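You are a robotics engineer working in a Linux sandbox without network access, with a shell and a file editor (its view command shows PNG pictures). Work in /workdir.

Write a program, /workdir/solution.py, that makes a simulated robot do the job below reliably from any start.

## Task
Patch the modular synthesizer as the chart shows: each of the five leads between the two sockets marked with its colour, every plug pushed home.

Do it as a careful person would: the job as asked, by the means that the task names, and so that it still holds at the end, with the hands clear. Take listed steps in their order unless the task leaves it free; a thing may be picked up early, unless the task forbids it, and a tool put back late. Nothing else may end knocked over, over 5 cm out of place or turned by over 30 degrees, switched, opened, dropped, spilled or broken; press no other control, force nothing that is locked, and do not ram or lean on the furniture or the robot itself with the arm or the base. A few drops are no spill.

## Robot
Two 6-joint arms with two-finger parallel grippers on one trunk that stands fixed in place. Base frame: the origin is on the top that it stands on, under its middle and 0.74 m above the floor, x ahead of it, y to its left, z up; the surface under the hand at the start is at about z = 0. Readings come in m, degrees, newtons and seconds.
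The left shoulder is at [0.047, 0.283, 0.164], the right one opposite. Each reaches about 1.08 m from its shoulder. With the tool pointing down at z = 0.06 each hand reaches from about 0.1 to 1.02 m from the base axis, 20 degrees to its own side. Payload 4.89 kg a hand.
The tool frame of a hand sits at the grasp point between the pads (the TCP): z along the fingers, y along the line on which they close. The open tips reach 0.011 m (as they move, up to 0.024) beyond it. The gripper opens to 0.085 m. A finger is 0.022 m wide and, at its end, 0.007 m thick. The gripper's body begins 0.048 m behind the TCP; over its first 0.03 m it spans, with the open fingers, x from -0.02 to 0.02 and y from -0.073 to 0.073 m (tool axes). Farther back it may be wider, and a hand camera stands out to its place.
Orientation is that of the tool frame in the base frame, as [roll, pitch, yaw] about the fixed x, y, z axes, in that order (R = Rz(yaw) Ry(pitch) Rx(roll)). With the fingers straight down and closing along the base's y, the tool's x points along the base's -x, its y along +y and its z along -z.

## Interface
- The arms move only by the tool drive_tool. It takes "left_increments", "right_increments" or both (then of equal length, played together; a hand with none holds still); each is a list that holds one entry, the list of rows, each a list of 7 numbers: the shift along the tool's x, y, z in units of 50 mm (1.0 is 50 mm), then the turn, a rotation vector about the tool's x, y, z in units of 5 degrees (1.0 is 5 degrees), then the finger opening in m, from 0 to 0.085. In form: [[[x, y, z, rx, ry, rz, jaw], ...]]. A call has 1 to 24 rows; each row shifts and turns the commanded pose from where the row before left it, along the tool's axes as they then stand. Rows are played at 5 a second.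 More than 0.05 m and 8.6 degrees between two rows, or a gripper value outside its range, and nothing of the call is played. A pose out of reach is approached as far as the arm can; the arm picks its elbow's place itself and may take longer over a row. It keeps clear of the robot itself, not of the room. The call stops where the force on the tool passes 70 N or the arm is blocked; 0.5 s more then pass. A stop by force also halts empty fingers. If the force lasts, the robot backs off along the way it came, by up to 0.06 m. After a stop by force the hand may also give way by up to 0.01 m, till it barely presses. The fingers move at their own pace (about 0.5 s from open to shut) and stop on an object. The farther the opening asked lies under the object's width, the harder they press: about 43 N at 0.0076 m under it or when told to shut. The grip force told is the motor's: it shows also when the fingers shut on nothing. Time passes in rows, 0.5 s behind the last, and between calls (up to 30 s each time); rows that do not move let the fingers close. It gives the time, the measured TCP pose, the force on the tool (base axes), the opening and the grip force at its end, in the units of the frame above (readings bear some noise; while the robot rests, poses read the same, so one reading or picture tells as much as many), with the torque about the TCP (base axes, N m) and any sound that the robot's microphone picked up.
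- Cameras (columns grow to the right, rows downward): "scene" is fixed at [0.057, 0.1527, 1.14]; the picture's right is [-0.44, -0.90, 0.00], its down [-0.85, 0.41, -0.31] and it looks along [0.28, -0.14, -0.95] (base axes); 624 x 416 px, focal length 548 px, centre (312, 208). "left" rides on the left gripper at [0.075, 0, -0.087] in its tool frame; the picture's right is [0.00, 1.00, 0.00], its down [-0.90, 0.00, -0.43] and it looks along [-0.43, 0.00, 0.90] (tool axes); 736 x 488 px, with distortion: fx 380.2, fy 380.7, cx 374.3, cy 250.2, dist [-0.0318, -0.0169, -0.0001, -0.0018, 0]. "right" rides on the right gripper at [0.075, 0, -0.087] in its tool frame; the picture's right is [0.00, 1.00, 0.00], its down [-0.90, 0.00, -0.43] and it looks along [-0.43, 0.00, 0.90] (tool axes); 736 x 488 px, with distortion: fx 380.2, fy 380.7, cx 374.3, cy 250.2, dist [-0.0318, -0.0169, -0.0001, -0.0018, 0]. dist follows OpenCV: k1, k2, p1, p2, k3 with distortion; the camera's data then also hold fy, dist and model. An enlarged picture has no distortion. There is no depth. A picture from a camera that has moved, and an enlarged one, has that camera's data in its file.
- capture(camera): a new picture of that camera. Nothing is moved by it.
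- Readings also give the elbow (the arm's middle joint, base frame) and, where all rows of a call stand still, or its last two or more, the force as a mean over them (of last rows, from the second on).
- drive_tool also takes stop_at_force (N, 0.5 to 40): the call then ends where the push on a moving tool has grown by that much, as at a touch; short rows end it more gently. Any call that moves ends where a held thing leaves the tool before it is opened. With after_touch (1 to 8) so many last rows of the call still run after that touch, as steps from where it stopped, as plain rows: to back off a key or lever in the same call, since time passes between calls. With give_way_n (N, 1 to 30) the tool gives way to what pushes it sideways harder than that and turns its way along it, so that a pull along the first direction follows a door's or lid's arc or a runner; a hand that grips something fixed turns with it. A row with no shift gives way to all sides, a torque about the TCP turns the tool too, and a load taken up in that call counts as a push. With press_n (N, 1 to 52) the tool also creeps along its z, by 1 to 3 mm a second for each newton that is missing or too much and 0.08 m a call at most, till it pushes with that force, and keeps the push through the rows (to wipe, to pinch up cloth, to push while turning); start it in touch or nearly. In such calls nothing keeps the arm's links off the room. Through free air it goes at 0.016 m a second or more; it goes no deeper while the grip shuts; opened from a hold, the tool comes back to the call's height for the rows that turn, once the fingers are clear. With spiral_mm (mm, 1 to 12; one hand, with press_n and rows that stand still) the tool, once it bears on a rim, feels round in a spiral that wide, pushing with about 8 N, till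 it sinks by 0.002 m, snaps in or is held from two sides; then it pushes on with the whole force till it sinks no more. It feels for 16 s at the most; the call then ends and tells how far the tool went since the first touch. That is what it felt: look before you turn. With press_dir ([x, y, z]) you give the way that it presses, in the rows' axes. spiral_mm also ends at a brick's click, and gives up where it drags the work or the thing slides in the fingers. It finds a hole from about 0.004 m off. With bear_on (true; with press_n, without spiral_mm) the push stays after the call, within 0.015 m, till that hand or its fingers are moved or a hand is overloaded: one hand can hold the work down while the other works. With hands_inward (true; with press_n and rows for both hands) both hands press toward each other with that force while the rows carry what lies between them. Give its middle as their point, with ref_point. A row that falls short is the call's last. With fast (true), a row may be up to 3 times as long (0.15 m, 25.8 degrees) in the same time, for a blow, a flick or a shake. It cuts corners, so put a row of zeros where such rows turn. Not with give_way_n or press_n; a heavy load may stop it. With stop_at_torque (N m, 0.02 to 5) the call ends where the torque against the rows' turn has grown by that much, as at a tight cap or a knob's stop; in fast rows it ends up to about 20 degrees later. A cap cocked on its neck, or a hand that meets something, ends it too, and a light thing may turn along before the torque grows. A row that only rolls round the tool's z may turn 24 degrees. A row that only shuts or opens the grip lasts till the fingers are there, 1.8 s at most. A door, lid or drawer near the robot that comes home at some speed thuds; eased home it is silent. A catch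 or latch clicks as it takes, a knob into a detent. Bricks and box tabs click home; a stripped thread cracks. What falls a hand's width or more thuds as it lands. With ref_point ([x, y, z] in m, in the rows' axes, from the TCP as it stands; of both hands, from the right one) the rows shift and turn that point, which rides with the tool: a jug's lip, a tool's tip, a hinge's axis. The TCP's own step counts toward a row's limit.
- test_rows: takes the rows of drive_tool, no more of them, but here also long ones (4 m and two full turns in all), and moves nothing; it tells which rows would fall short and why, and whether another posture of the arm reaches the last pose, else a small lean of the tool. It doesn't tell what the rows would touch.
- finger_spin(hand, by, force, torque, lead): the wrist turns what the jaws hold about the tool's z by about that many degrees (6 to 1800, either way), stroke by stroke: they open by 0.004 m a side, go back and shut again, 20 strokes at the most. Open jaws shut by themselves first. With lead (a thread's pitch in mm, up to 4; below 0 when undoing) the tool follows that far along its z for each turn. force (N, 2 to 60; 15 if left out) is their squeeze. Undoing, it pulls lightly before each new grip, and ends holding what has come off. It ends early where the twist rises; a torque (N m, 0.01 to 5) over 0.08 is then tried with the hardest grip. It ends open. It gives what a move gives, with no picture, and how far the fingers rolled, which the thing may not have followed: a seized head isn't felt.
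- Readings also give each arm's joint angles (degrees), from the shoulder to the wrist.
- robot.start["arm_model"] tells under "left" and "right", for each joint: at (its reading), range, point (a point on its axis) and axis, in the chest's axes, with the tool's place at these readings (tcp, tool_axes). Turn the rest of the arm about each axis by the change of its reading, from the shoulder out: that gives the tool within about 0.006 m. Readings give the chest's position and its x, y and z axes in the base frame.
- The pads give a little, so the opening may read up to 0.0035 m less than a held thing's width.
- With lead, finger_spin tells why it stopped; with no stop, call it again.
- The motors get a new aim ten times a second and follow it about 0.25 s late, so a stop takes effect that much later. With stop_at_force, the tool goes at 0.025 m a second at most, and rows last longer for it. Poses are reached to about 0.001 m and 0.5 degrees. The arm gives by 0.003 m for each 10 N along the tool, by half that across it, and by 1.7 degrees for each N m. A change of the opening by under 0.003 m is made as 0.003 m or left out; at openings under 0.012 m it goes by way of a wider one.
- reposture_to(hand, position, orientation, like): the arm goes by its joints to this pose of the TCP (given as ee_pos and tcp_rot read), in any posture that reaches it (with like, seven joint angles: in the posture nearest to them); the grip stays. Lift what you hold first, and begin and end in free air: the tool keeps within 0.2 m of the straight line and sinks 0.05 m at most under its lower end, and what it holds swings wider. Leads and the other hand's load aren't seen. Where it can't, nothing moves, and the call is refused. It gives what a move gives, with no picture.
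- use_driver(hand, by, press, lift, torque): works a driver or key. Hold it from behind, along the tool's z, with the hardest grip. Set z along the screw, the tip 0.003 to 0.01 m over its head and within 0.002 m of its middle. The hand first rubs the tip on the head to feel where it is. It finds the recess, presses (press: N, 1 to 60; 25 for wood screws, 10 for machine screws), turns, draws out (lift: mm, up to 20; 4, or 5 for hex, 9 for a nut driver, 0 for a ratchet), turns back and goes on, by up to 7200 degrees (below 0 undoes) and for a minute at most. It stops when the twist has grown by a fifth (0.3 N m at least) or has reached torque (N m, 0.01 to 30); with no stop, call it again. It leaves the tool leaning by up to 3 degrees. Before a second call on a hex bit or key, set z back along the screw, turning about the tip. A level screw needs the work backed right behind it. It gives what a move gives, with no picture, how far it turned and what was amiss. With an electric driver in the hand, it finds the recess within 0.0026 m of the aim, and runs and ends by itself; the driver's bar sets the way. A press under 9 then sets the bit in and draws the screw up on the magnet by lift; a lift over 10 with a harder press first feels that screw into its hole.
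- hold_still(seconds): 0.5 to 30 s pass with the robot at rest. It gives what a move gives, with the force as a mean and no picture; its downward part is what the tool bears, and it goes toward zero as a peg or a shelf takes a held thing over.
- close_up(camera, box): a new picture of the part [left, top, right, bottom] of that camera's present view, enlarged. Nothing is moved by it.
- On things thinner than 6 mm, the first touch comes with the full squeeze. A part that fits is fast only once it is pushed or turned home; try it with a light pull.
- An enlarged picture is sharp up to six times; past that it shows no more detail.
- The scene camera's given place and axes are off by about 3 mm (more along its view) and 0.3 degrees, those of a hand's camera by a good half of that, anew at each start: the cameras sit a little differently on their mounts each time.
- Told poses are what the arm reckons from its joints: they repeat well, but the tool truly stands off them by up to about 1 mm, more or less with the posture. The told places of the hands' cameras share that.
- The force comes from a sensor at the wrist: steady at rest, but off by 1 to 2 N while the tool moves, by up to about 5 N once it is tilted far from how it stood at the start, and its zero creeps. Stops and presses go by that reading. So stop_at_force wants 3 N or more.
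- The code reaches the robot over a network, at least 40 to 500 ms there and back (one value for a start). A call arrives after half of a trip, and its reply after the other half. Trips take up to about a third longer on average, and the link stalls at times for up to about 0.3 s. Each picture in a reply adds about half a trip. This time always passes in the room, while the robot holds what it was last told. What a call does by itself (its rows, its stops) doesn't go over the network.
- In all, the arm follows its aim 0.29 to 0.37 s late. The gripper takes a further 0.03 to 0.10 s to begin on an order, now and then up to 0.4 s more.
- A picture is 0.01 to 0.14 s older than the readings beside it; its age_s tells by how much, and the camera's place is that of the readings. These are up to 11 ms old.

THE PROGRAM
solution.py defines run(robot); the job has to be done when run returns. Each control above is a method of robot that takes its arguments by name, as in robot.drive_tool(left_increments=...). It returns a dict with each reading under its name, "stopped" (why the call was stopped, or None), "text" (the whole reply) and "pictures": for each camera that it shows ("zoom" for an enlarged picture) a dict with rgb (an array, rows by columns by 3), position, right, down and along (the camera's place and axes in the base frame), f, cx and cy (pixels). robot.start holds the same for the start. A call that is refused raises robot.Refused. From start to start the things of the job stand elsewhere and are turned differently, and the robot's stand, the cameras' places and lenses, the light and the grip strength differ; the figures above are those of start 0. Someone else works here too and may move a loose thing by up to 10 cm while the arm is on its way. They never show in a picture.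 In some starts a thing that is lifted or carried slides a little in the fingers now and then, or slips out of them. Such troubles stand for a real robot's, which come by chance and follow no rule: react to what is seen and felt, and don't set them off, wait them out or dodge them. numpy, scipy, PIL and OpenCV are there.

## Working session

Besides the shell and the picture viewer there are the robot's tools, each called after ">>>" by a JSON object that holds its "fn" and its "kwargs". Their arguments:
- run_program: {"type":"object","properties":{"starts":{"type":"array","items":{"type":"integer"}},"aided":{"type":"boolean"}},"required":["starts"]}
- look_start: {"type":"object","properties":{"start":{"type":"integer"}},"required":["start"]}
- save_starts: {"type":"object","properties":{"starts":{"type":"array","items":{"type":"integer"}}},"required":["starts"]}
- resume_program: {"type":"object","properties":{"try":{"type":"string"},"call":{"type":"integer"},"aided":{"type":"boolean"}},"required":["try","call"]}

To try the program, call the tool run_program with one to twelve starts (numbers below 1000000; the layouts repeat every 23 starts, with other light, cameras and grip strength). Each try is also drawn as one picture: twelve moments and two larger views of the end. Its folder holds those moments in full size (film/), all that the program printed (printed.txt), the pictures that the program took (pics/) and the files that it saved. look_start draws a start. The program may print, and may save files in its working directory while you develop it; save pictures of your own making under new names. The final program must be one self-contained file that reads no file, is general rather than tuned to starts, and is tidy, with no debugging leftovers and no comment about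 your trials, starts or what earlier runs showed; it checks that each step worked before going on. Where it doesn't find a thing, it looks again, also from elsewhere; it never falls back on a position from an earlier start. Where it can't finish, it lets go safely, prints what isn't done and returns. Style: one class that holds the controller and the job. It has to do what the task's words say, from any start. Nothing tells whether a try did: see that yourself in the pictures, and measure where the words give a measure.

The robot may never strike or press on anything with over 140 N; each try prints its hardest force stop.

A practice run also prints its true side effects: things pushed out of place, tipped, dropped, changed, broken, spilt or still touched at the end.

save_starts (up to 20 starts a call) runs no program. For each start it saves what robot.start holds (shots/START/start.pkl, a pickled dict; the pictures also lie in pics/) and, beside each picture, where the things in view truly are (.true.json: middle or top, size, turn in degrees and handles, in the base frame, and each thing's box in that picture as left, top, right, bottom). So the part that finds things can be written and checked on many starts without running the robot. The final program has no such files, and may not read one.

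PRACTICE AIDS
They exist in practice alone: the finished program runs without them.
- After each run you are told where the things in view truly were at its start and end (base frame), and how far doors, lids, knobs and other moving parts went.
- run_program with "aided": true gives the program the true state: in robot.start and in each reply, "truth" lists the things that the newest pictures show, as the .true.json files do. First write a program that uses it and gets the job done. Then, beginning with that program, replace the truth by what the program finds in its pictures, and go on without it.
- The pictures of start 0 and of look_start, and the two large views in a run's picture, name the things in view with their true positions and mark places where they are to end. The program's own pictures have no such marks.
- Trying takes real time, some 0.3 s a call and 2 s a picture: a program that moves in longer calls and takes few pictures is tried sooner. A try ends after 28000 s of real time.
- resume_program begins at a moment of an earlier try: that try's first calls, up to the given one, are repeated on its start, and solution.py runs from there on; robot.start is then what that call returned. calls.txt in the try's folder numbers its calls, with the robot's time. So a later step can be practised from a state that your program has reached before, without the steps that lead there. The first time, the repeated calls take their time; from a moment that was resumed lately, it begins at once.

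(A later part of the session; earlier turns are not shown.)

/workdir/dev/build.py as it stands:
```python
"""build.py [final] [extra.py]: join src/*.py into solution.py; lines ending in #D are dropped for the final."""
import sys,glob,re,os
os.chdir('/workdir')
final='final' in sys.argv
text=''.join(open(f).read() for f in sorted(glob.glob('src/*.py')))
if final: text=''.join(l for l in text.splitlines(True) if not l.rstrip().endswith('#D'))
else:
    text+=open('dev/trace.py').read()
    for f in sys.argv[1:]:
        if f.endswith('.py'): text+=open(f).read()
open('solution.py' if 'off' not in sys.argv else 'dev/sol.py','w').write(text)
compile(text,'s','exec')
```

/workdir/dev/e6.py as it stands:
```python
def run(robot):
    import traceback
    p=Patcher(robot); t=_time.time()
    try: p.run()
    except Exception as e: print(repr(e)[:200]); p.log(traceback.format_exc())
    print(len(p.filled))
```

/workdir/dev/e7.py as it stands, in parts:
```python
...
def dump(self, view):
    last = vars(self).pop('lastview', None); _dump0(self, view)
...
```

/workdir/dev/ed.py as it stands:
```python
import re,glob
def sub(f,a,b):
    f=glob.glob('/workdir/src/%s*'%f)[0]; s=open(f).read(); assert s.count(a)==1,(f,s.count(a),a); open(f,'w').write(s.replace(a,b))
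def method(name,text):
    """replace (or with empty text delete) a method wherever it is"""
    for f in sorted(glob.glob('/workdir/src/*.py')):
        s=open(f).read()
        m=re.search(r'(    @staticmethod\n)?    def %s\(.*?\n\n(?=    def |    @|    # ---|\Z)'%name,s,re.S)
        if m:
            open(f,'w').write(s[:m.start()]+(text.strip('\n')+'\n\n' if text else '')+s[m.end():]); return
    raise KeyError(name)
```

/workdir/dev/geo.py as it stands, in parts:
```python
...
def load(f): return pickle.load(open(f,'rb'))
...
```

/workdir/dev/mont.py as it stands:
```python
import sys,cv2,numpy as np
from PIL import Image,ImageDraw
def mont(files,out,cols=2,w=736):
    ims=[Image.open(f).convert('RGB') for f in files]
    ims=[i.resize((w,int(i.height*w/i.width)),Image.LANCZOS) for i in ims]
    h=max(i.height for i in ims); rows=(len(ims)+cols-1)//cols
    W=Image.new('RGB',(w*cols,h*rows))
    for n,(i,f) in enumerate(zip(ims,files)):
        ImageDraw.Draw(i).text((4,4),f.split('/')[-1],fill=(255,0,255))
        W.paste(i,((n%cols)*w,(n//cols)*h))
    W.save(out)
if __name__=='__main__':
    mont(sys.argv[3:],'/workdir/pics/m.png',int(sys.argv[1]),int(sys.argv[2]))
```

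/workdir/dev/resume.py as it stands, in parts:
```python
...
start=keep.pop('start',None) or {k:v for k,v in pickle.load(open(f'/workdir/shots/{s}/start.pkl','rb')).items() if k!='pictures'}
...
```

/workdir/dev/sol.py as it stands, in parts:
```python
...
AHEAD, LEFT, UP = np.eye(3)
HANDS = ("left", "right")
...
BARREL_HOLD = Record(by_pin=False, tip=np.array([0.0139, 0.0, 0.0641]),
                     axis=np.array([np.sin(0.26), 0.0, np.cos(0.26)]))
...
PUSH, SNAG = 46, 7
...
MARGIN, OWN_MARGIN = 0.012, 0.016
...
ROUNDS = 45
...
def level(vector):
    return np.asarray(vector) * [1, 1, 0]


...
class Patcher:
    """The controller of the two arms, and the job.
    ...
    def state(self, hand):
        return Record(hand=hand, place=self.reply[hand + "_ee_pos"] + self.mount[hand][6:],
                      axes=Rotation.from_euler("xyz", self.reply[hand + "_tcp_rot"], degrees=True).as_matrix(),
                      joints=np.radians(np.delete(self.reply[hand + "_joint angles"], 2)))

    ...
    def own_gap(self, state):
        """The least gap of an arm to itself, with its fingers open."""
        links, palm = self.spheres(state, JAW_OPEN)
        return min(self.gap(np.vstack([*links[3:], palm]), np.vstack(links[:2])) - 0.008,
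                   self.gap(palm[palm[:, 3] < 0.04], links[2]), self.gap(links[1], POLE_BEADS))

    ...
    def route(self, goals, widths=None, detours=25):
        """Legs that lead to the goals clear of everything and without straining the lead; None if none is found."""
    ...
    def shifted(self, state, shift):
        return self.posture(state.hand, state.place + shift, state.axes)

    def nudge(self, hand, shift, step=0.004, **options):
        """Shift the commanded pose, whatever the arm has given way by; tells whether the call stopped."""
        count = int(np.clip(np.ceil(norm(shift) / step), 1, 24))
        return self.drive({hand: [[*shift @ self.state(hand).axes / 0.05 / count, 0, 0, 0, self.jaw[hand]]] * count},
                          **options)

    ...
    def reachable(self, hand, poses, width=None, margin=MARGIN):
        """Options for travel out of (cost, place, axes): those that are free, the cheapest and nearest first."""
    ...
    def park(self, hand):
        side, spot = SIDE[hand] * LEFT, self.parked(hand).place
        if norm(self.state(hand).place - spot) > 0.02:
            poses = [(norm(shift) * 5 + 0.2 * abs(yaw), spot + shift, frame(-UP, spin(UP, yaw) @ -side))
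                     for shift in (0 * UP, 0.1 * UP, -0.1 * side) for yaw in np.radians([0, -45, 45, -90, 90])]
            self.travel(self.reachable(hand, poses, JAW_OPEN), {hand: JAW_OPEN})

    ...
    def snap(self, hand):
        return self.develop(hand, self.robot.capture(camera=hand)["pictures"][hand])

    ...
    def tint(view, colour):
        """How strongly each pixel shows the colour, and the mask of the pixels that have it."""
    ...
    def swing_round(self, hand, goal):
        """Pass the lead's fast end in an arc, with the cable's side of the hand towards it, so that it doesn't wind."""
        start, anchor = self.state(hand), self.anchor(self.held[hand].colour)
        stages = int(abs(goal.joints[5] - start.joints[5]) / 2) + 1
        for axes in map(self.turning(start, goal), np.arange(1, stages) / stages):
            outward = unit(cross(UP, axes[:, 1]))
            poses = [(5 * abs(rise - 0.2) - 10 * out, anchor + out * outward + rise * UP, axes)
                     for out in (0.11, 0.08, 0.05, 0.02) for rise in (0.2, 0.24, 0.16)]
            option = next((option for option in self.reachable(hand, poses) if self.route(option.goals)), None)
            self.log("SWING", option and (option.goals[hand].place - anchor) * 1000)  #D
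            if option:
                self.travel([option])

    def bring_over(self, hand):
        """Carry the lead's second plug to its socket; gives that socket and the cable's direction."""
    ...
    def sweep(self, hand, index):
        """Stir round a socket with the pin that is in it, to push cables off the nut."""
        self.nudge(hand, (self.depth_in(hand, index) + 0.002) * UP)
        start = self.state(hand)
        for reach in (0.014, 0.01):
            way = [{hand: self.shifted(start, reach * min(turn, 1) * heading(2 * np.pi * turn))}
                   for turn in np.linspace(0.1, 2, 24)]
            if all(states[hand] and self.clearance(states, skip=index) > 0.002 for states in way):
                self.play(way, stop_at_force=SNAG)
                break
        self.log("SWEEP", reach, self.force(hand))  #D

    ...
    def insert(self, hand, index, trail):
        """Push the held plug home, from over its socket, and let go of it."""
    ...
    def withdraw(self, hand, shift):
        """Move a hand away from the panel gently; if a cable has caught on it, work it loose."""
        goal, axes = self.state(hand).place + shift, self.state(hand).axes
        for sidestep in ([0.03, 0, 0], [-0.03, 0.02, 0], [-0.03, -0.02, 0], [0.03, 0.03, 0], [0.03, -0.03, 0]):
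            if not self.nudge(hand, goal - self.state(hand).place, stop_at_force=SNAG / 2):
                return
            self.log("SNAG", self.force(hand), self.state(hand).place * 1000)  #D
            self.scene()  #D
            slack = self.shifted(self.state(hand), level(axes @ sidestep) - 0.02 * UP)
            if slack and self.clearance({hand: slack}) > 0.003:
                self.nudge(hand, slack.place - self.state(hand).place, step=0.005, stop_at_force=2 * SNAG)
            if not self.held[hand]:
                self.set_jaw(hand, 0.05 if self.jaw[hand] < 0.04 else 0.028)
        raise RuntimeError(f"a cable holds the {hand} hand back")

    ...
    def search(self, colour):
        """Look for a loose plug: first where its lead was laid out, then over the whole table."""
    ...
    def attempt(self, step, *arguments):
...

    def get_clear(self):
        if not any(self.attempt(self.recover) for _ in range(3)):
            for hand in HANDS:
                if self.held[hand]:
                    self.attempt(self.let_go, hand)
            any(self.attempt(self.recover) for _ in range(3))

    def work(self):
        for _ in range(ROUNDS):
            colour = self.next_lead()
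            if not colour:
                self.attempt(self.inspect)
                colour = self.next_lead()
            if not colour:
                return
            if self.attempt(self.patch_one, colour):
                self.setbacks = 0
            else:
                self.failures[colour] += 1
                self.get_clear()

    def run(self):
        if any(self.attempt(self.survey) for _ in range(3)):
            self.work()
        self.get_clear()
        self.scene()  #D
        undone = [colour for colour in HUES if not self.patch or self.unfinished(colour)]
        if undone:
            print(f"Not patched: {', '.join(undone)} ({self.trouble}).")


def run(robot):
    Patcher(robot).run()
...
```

```bash
cd /workdir; cat > /tmp/t3.py <<'EOF'
from ed import *
sub('6','''            option = next((option for option in self.reachable(hand, poses) if self.route(option.goals)), None)
''','''            options = (option for option in self.reachable(hand, poses) if self.route(option.goals, detours=0))
            option = next(options, None)
''')
EOF
dev/py /tmp/t3.py; python3 dev/build.py off; dev/py dev/wind2.py | awk '{ if ($9>60 || $8<-60) print }' | cut -c1-200; cat > dev/thick.py <<'EOF'
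from off import *
import glob,pickle
res=[]
for R in sorted(glob.glob('/workdir/runs/0[234]*')):
    try: L=open(R+'/log.txt').read().splitlines()
    except: continue
    for i,l in enumerate(L):
        m=re.search(r'INSERT (\w+) (\w+) (\d+)',l)
        if not m: continue
        vs=[x for x in L[i:i+6] if 'snap v' in x]
        if not vs: continue
        name=vs[0].split()[-1]
        try: v,keep=pickle.load(open(f'{R}/{name}.pkl','rb'))
        except Exception: continue
        v.rgb=cv2.imread(f'{R}/{name}.jpg')[...,::-1].astype(np.float32); v.tints={}
        mask=Patcher.tint(v,m.group(2)).mask.astype(np.uint8)
        d=cv2.distanceTransform(mask,cv2.DIST_L2,5)*2
        d[:,int(v.centre[0])-45:int(v.centre[0])+45]=0
        r,c=np.unravel_index(d.argmax(),d.shape)
        res.append((round(float(d.max())),int(c),int(r),int((d>22).sum()),R.split('/')[-1],name,m.group(2),m.group(2) in keep['filled'].values()))
res.sort(reverse=True); print(len(res))
for r in res[:16]: print(r)
pickle.dump(res,open('/tmp/thick.pkl','wb'))
EOF
dev/py dev/thick.py
```

```text
581
(44, 0, 186, 325, '030_start74', 'v150_l', 'red', False)
(41, 735, 441, 1599, '044_start122', 'v029_l', 'purple', True)
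(39, 0, 232, 506, '030_start77', 'v075_l', 'red', False)
(38, 2, 250, 453, '025_start56', 'v097_r', 'red', True)
(38, 0, 262, 317, '030_start70', 'v095_l', 'red', False)
(37, 262, 321, 792, '022_start33', 'v061_r', 'red', True)
(36, 0, 266, 273, '022_start24', 'v060_l', 'red', False)
(36, 0, 266, 255, '044_start116', 'v052_l', 'red', False)
(35, 718, 487, 140, '022_start28', 'v020_r', 'purple', False)
(34, 27, 261, 288, '030_start74', 'v159_r', 'red', True)
(33, 265, 322, 773, '038_start102', 'v063_r', 'red', True)
(32, 270, 316, 299, '044_start120', 'v061_r', 'red', True)
(32, 269, 322, 315, '022_start31', 'v061_r', 'red', True)
(32, 268, 321, 326, '038_start101', 'v061_r', 'red', True)
(32, 268, 318, 303, '030_start79', 'v062_r', 'red', True)
(32, 267, 321, 319, '044_start74', 'v063_r', 'red', True)
```

```bash
cd /workdir; python3 dev/mont.py 4 368 runs/030_start74/v150_l.jpg runs/025_start56/v097_r.jpg runs/022_start33/v061_r.jpg runs/022_start28/v020_r.jpg runs/038_start102/v063_r.jpg runs/044_start120/v061_r.jpg runs/044_start123/v029_l.jpg runs/044_start122/v029_l.jpg
```

```text
(no output)
```

View /workdir/pics/m.png

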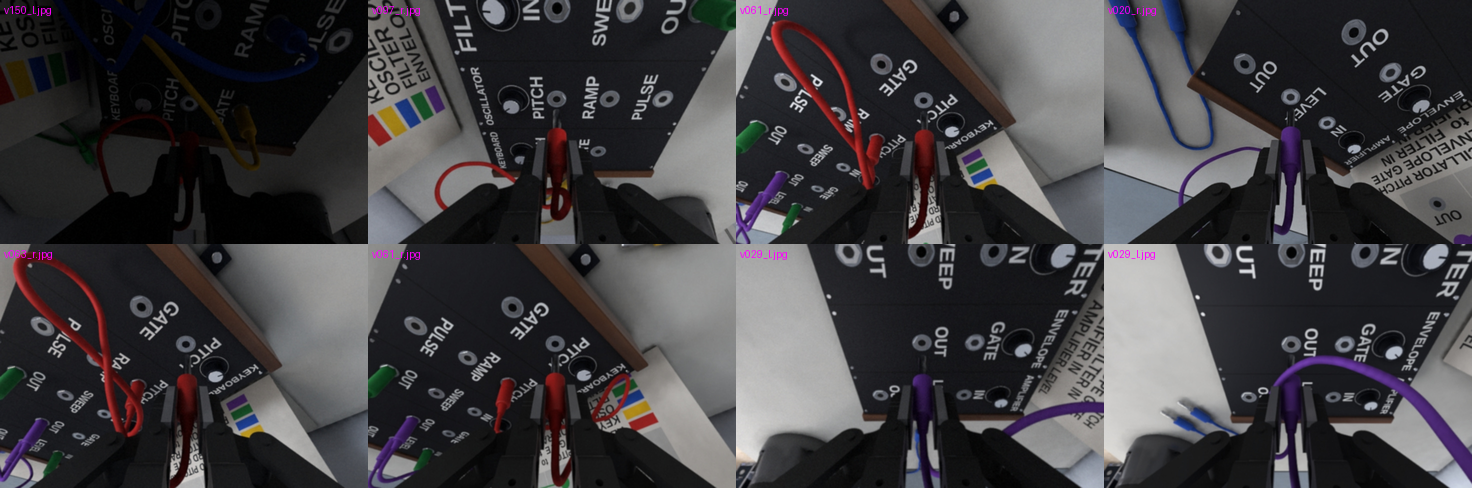

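```bash
cd /workdir; cat > /tmp/x1.txt <<'EOF'
p.reply=robot.start; p.held['left'].tip=BARREL_HOLD.tip.copy(); p.held['left'].axis=BARREL_HOLD.axis.copy()
f=p.follow
def ff(way):
    r=f(way); p.scene(); p.snap('left'); return r
p.follow=ff
a=p.bring_over('left'); p.follow=f
p.insert('left',*a); p.park('left'); p.scene()
EOF
dev/py dev/resume.py 044_start122 29 "$(cat /tmp/x1.txt)"
```

```text
126 291.7 s capture
```

>>> {"fn": "resume_program", "kwargs": {"try": "runs/044_start122", "call": 122}}

```text
start 122: the program ran to its end; ended at 279 s after 3 calls; force stops 0; side effects: patch purple b is still touched; picture: runs/048_start122/film.png
truly, at the start (base frame, m): red patch lead middle [0.189, 0.272, 0.003]; red patch plug middle [0.154, 0.147, 0.007], turned 28.0 degrees; red patch plug middle [0.202, 0.143, 0.007], turned 163.0 degrees; yellow patch lead middle [0.353, 0.39, 0.003]; yellow patch plug middle [0.33, 0.262, 0.007], turned 20.0 degrees; yellow patch plug middle [0.378, 0.263, 0.007], turned 173.0 degrees; blue patch lead middle [0.223, -0.383, 0.003]; blue patch plug middle [0.132, -0.291, 0.007], turned 24.0 degrees; blue patch plug middle [0.172, -0.264, 0.007], turned -128.0 degrees; green patch lead middle [0.518, 0.351, 0.003]; green patch plug middle [0.456, 0.237, 0.007], turned 111.0 degrees; green patch plug middle [0.501, 0.222, 0.007], turned 128.0 degrees; purple patch lead middle [0.48, -0.38, 0.003]; purple patch plug middle [0.519, -0.256, 0.007], turned -51.0 degrees; purple patch plug middle [0.562, -0.279, 0.007], turned -45.0 degrees; patch chart middle [0.64, 0.059, 0.133], turned -90.0 degrees
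truly, at the end (base frame, m): red patch plug middle [0.202, 0.143, 0.007], turned 163.0 degrees; yellow patch lead middle [0.353, 0.39, 0.003]; blue patch lead middle [0.223, -0.383, 0.003]; blue patch plug middle [0.132, -0.291, 0.007], turned 24.0 degrees; blue patch plug middle [0.172, -0.264, 0.007], turned -128.0 degrees; green patch lead middle [0.518, 0.351, 0.003]; green patch plug middle [0.456, 0.237, 0.007], turned 111.0 degrees; green patch plug middle [0.501, 0.222, 0.007], turned 128.0 degrees; purple patch lead middle [0.351, -0.258, 0.217]; purple patch plug middle [0.337, -0.163, 0.066], turned 86.0 degrees; purple patch plug middle [0.35, -0.422, 0.268], turned -178.0 degrees
AttributeError("Can't get local object 'run.<locals>.ff'")
{1: 'purple'}
```

```bash
cd /workdir; R=runs/048_start122; grep -v snap $R/log.txt | cut -c1-150 | head -26; python3 dev/mont.py 4 368 $R/v03[0-3]_l.jpg $R/s0*.jpg
```

```text
 272.5 SWING [-110.     -0.58  200.  ]
 277.5   at left [ 349.93 -396.49  286.27] err [0.6 0.3 1. ] 0.100 F [ 0.4  0.8 -1.3] w 0.014 j [ 55.  35.  71. 144.  68. 153.] D 0
AttributeError: Can't get local object 'run.<locals>.ff'
```

View /workdir/pics/m.png

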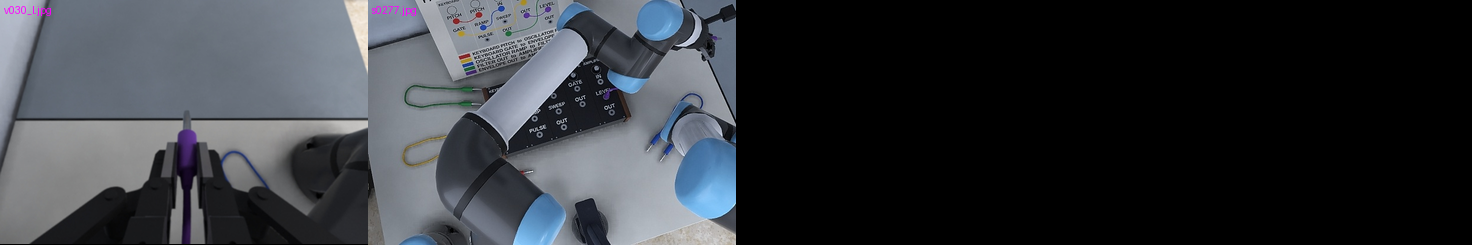

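```bash
cd /workdir; cat > /tmp/x1.txt <<'EOF'
p.reply=robot.start; p.held['left'].tip=BARREL_HOLD.tip.copy(); p.held['left'].axis=BARREL_HOLD.axis.copy()
f=Patcher.follow
def ff(self,way):
    r=f(self,way); p.scene(); p.snap('left'); return r
Patcher.follow=ff
a=p.bring_over('left'); Patcher.follow=f
p.insert('left',*a); p.park('left'); p.scene()
EOF
dev/py dev/resume.py 044_start122 29 "$(cat /tmp/x1.txt)"
```

```text
126 291.7 s capture
```

>>> {"fn": "resume_program", "kwargs": {"try": "runs/044_start122", "call": 122}}

```text
start 122: the program ran to its end; ended at 357 s after 42 calls; force stops 0; side effects: none; picture: runs/049_start122/film.png
truly, at the start (base frame, m): red patch lead middle [0.189, 0.272, 0.003]; red patch plug middle [0.154, 0.147, 0.007], turned 28.0 degrees; red patch plug middle [0.202, 0.143, 0.007], turned 163.0 degrees; yellow patch lead middle [0.353, 0.39, 0.003]; yellow patch plug middle [0.33, 0.262, 0.007], turned 20.0 degrees; yellow patch plug middle [0.378, 0.263, 0.007], turned 173.0 degrees; blue patch lead middle [0.223, -0.383, 0.003]; blue patch plug middle [0.132, -0.291, 0.007], turned 24.0 degrees; blue patch plug middle [0.172, -0.264, 0.007], turned -128.0 degrees; green patch lead middle [0.518, 0.351, 0.003]; green patch plug middle [0.456, 0.237, 0.007], turned 111.0 degrees; green patch plug middle [0.501, 0.222, 0.007], turned 128.0 degrees; purple patch lead middle [0.48, -0.38, 0.003]; purple patch plug middle [0.519, -0.256, 0.007], turned -51.0 degrees; purple patch plug middle [0.562, -0.279, 0.007], turned -45.0 degrees; patch chart middle [0.64, 0.059, 0.133], turned -90.0 degrees
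truly, at the end (base frame, m): red patch lead middle [0.189, 0.272, 0.003]; red patch plug middle [0.154, 0.147, 0.007], turned 28.0 degrees; red patch plug middle [0.202, 0.143, 0.007], turned 163.0 degrees; yellow patch lead middle [0.353, 0.39, 0.003]; yellow patch plug middle [0.33, 0.262, 0.007], turned 20.0 degrees; yellow patch plug middle [0.378, 0.263, 0.007], turned 173.0 degrees; blue patch lead middle [0.223, -0.383, 0.003]; blue patch plug middle [0.132, -0.291, 0.007], turned 24.0 degrees; blue patch plug middle [0.172, -0.264, 0.007], turned -128.0 degrees; green patch lead middle [0.518, 0.351, 0.003]; green patch plug middle [0.456, 0.237, 0.007], turned 111.0 degrees; green patch plug middle [0.501, 0.222, 0.007], turned 128.0 degrees; purple patch lead middle [0.363, -0.134, 0.175]; purple patch plug middle [0.337, -0.163, 0.066], turned 86.0 degrees; purple patch plug middle [0.337, -0.089, 0.066], turned 5.0 degrees
{1: 'purple', 3: 'purple'}
```

```bash
cd /workdir; R=runs/049_start122; grep -v "snap\|slide" $R/log.txt | cut -c1-150 | head -26; python3 dev/mont.py 5 300 $R/v03[0-4]_l.jpg $R/s0*.jpg
```

```text
 272.5 SWING [-110.     -0.58  200.  ]
 277.5   at left [ 349.93 -396.49  285.87] err [0.6 0.3 0.6] 0.100 F [ 0.5  0.8 -1. ] w 0.014 j [ 55.  35.  71. 144.  68. 153.] D 0
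 293.2   at left [ 227.23 -162.59  343.87] err [-0.19  0.18  0.07] 0.282 F [-0.3  0.4 -0.5] w 0.014 j [ 56.  -0. 101. 127.  76.  60.] D 0
 296.7   at left [ 226.93 -162.99  303.67] err [-0.49 -0.22 -0.13] 0.232 F [-0.8 -0.3  0.3] w 0.014 j [ 55.   1. 106. 132.  76.  59.] D 0
 307.9   at left [337.23 -85.49 225.27] err [-0.01 -0.09 -0.05] 0.221 F [-1.1 -0.6 -0.5] w 0.014 j [ 43.   6. 106. 122.  79. -46.] D 0
 307.9 INSERT left purple 3 [337.24 -88.44  59.8 ] [-0. -1.  0.]
 313.0   at left [337.13 -85.99 145.27] err [-0.11 -0.59 -0.05] 0.197 F [-0.5  0.5  0.2] w 0.014 j [ 43.  11. 113. 134.  79. -46.] D 0
 313.0 hold [(0.83, 14, 6, array([0.5, 0.1, 0.8])), (0.83, 14, 6, array([0.3, 0.2, 1.3])), (0.83, 14, 6, array([0.8, 0.2, 0.5]))]
 315.3   at left [337.43 -84.69 135.47] err [ 0.19  0.43 -0.44] 0.136 F [-1.   0.6  0.6] w 0.014 j [ 42.  12. 115. 138.  78. -46.] D 0
 315.3 probe 1.300 0.000
 333.1 pushed 9:0 11:3 14:3 17:3 18:7 20:12 23:10 26:9 28:10* 29:14* 29:21* 37.300
 336.2   jaw left 0.028 0.028 0.100 [0.  0.8 0.8]
 338.9 standing 3 (1.0, 22, 6, array([ 0.1 , -0.03, -0.08]))
 356.8   at left [360.13 539.71 360.27] err [ 0.13 -0.29  0.27] 0.100 F [-0.4 -1.1  0.6] w 0.085 j [-46. -27. 108.  81.  90.  44.] D 0
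```

View /workdir/pics/m.png

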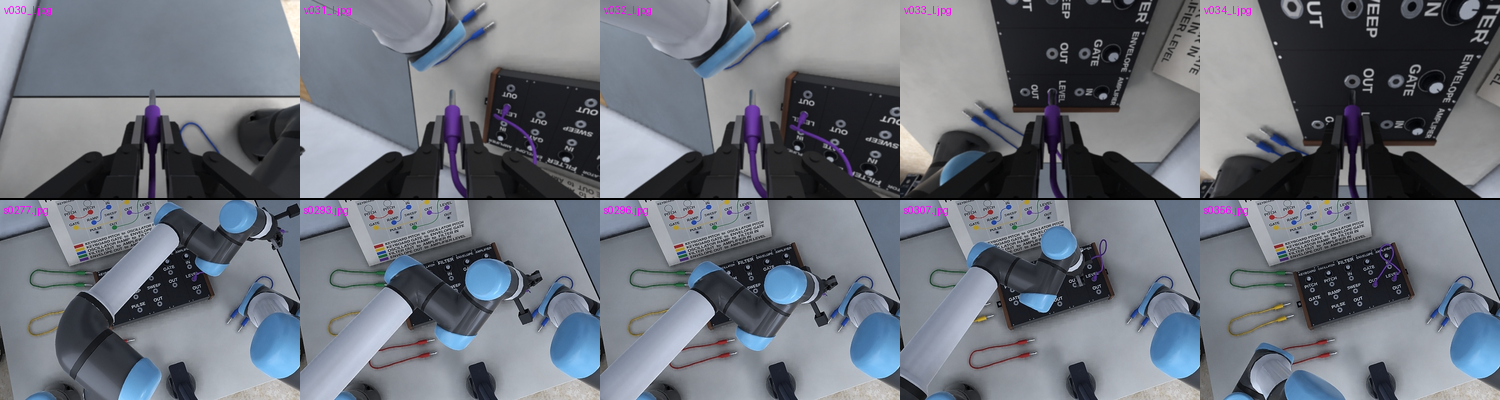

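```bash
cd /workdir; cat > /tmp/t4.py <<'EOF'
from ed import *
sub('7','''    def get_clear(self):
        if not any(self.attempt(self.recover) for _ in range(3)):
            for hand in HANDS:
                if self.held[hand]:
                    self.attempt(self.let_go, hand)
            any(self.attempt(self.recover) for _ in range(3))
''','''    def get_clear(self):
        """Get the hands free and clear, if need be by letting a plug go; tells whether they are."""
        if any(self.attempt(self.recover) for _ in range(3)):
            return True
        for hand in HANDS:
            if self.held[hand]:
                self.attempt(self.let_go, hand)
        return any(self.attempt(self.recover) for _ in range(3))
''')
sub('7','''    def work(self):
        for _ in range(ROUNDS):''','''    def work(self):
        """Patch lead after lead; tells whether the hands end clear. With a hand that is caught the job stops."""
        for _ in range(ROUNDS):''')
sub('7','''            if not colour:
                return
            if self.attempt(self.patch_one, colour):
                self.setbacks = 0
            else:
                self.failures[colour] += 1
                self.get_clear()
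''','''            if not colour:
                break
            if self.attempt(self.patch_one, colour):
                self.setbacks = 0
                continue
            self.failures[colour] += 1
            if not self.get_clear():
                return False
        return self.get_clear()
''')
sub('7','''        if any(self.attempt(self.survey) for _ in range(3)):
            self.work()
        self.get_clear()
''','''        surveyed = any(self.attempt(self.survey) for _ in range(3))
        clear = self.work() if surveyed else self.get_clear()
''')
sub('7','''            print(f"Not patched: {', '.join(undone)} ({self.trouble}).")
''','''            print(f"Not patched: {', '.join(undone)} ({self.trouble}).")
        if not clear:
            print(f"The hands are not clear ({self.trouble}).")
''')
sub('6','''        goal, axes = self.state(hand).place + shift, self.state(hand).axes
        for sidestep in ([0.03, 0, 0], [-0.03, 0.02, 0], [-0.03, -0.02, 0], [0.03, 0.03, 0], [0.03, -0.03, 0]):
            if not self.nudge(hand, goal - self.state(hand).place, stop_at_force=SNAG / 2):
''','''        start = self.state(hand)
        goal = self.shifted(start, shift)
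        if not goal or self.own_gap(goal) < min(OWN_MARGIN, self.own_gap(start)):
            return
        for sidestep in ([0.03, 0, 0], [-0.03, 0.02, 0], [-0.03, -0.02, 0], [0.03, 0.03, 0], [0.03, -0.03, 0]):
            if not self.nudge(hand, goal.place - self.state(hand).place, stop_at_force=SNAG / 2):
''')
sub('6','level(axes @ sidestep)','level(start.axes @ sidestep)')
EOF
dev/py /tmp/t4.py; python3 dev/build.py off; cat > /tmp/x1.txt <<'EOF'
p.loose={c:[Record(**vars(q),lying=True) for q in qs] for c,qs in p.loose.items()}
def rest():
    p.withdraw('left',0.03*UP-0.02*p.trails[3]); p.withdraw('left',0.15*UP)
print(p.attempt(rest), p.get_clear(), p.trouble)
EOF
dev/py dev/resume.py 044_start122 30 "$(cat /tmp/x1.txt)"
```

```text
155 334.0 s capture
```

>>> {"fn": "resume_program", "kwargs": {"try": "runs/044_start122", "call": 155}}

```text
start 122: the program ran to its end; ended at 548 s after 140 calls; force stops 0; side effects: patch purple is still touched; picture: runs/050_start122/film.png
truly, at the start (base frame, m): red patch lead middle [0.189, 0.272, 0.003]; red patch plug middle [0.154, 0.147, 0.007], turned 28.0 degrees; red patch plug middle [0.202, 0.143, 0.007], turned 163.0 degrees; yellow patch lead middle [0.353, 0.39, 0.003]; yellow patch plug middle [0.33, 0.262, 0.007], turned 20.0 degrees; yellow patch plug middle [0.378, 0.263, 0.007], turned 173.0 degrees; blue patch lead middle [0.223, -0.383, 0.003]; blue patch plug middle [0.132, -0.291, 0.007], turned 24.0 degrees; blue patch plug middle [0.172, -0.264, 0.007], turned -128.0 degrees; green patch lead middle [0.518, 0.351, 0.003]; green patch plug middle [0.456, 0.237, 0.007], turned 111.0 degrees; green patch plug middle [0.501, 0.222, 0.007], turned 128.0 degrees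; purple patch lead middle [0.48, -0.38, 0.003]; purple patch plug middle [0.519, -0.256, 0.007], turned -51.0 degrees; purple patch plug middle [0.562, -0.279, 0.007], turned -45.0 degrees; patch chart middle [0.64, 0.059, 0.133], turned -90.0 degrees
truly, at the end (base frame, m): red patch lead middle [0.189, 0.272, 0.003]; red patch plug middle [0.154, 0.147, 0.007], turned 28.0 degrees; red patch plug middle [0.202, 0.143, 0.007], turned 163.0 degrees; yellow patch plug middle [0.33, 0.262, 0.007], turned 20.0 degrees; yellow patch plug middle [0.378, 0.263, 0.007], turned 173.0 degrees; blue patch lead middle [0.223, -0.383, 0.003]; blue patch plug middle [0.132, -0.291, 0.007], turned 24.0 degrees; blue patch plug middle [0.172, -0.264, 0.007], turned -128.0 degrees; green patch lead middle [0.518, 0.351, 0.003]; purple patch lead middle [0.36, -0.059, 0.144]; purple patch plug middle [0.337, -0.163, 0.066], turned 86.0 degrees; purple patch plug middle [0.337, -0.089, 0.066], turned 5.0 degrees; patch chart middle [0.64, 0.059, 0.133], turned -90.0 degrees
False False a cable holds the left hand back
{1: 'purple', 3: 'purple'}
```

```bash
cd /workdir; cp -r src dev/src_051; python3 dev/build.py final; awk 'length>120' solution.py; python3 dev/build.py dev/e6.py; rm -rf runs/044_start122/pics/*zoom* ; df -h /workdir | tail -1
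```

```text
/dev/vda        252G  9.9G   72G  13% /
```

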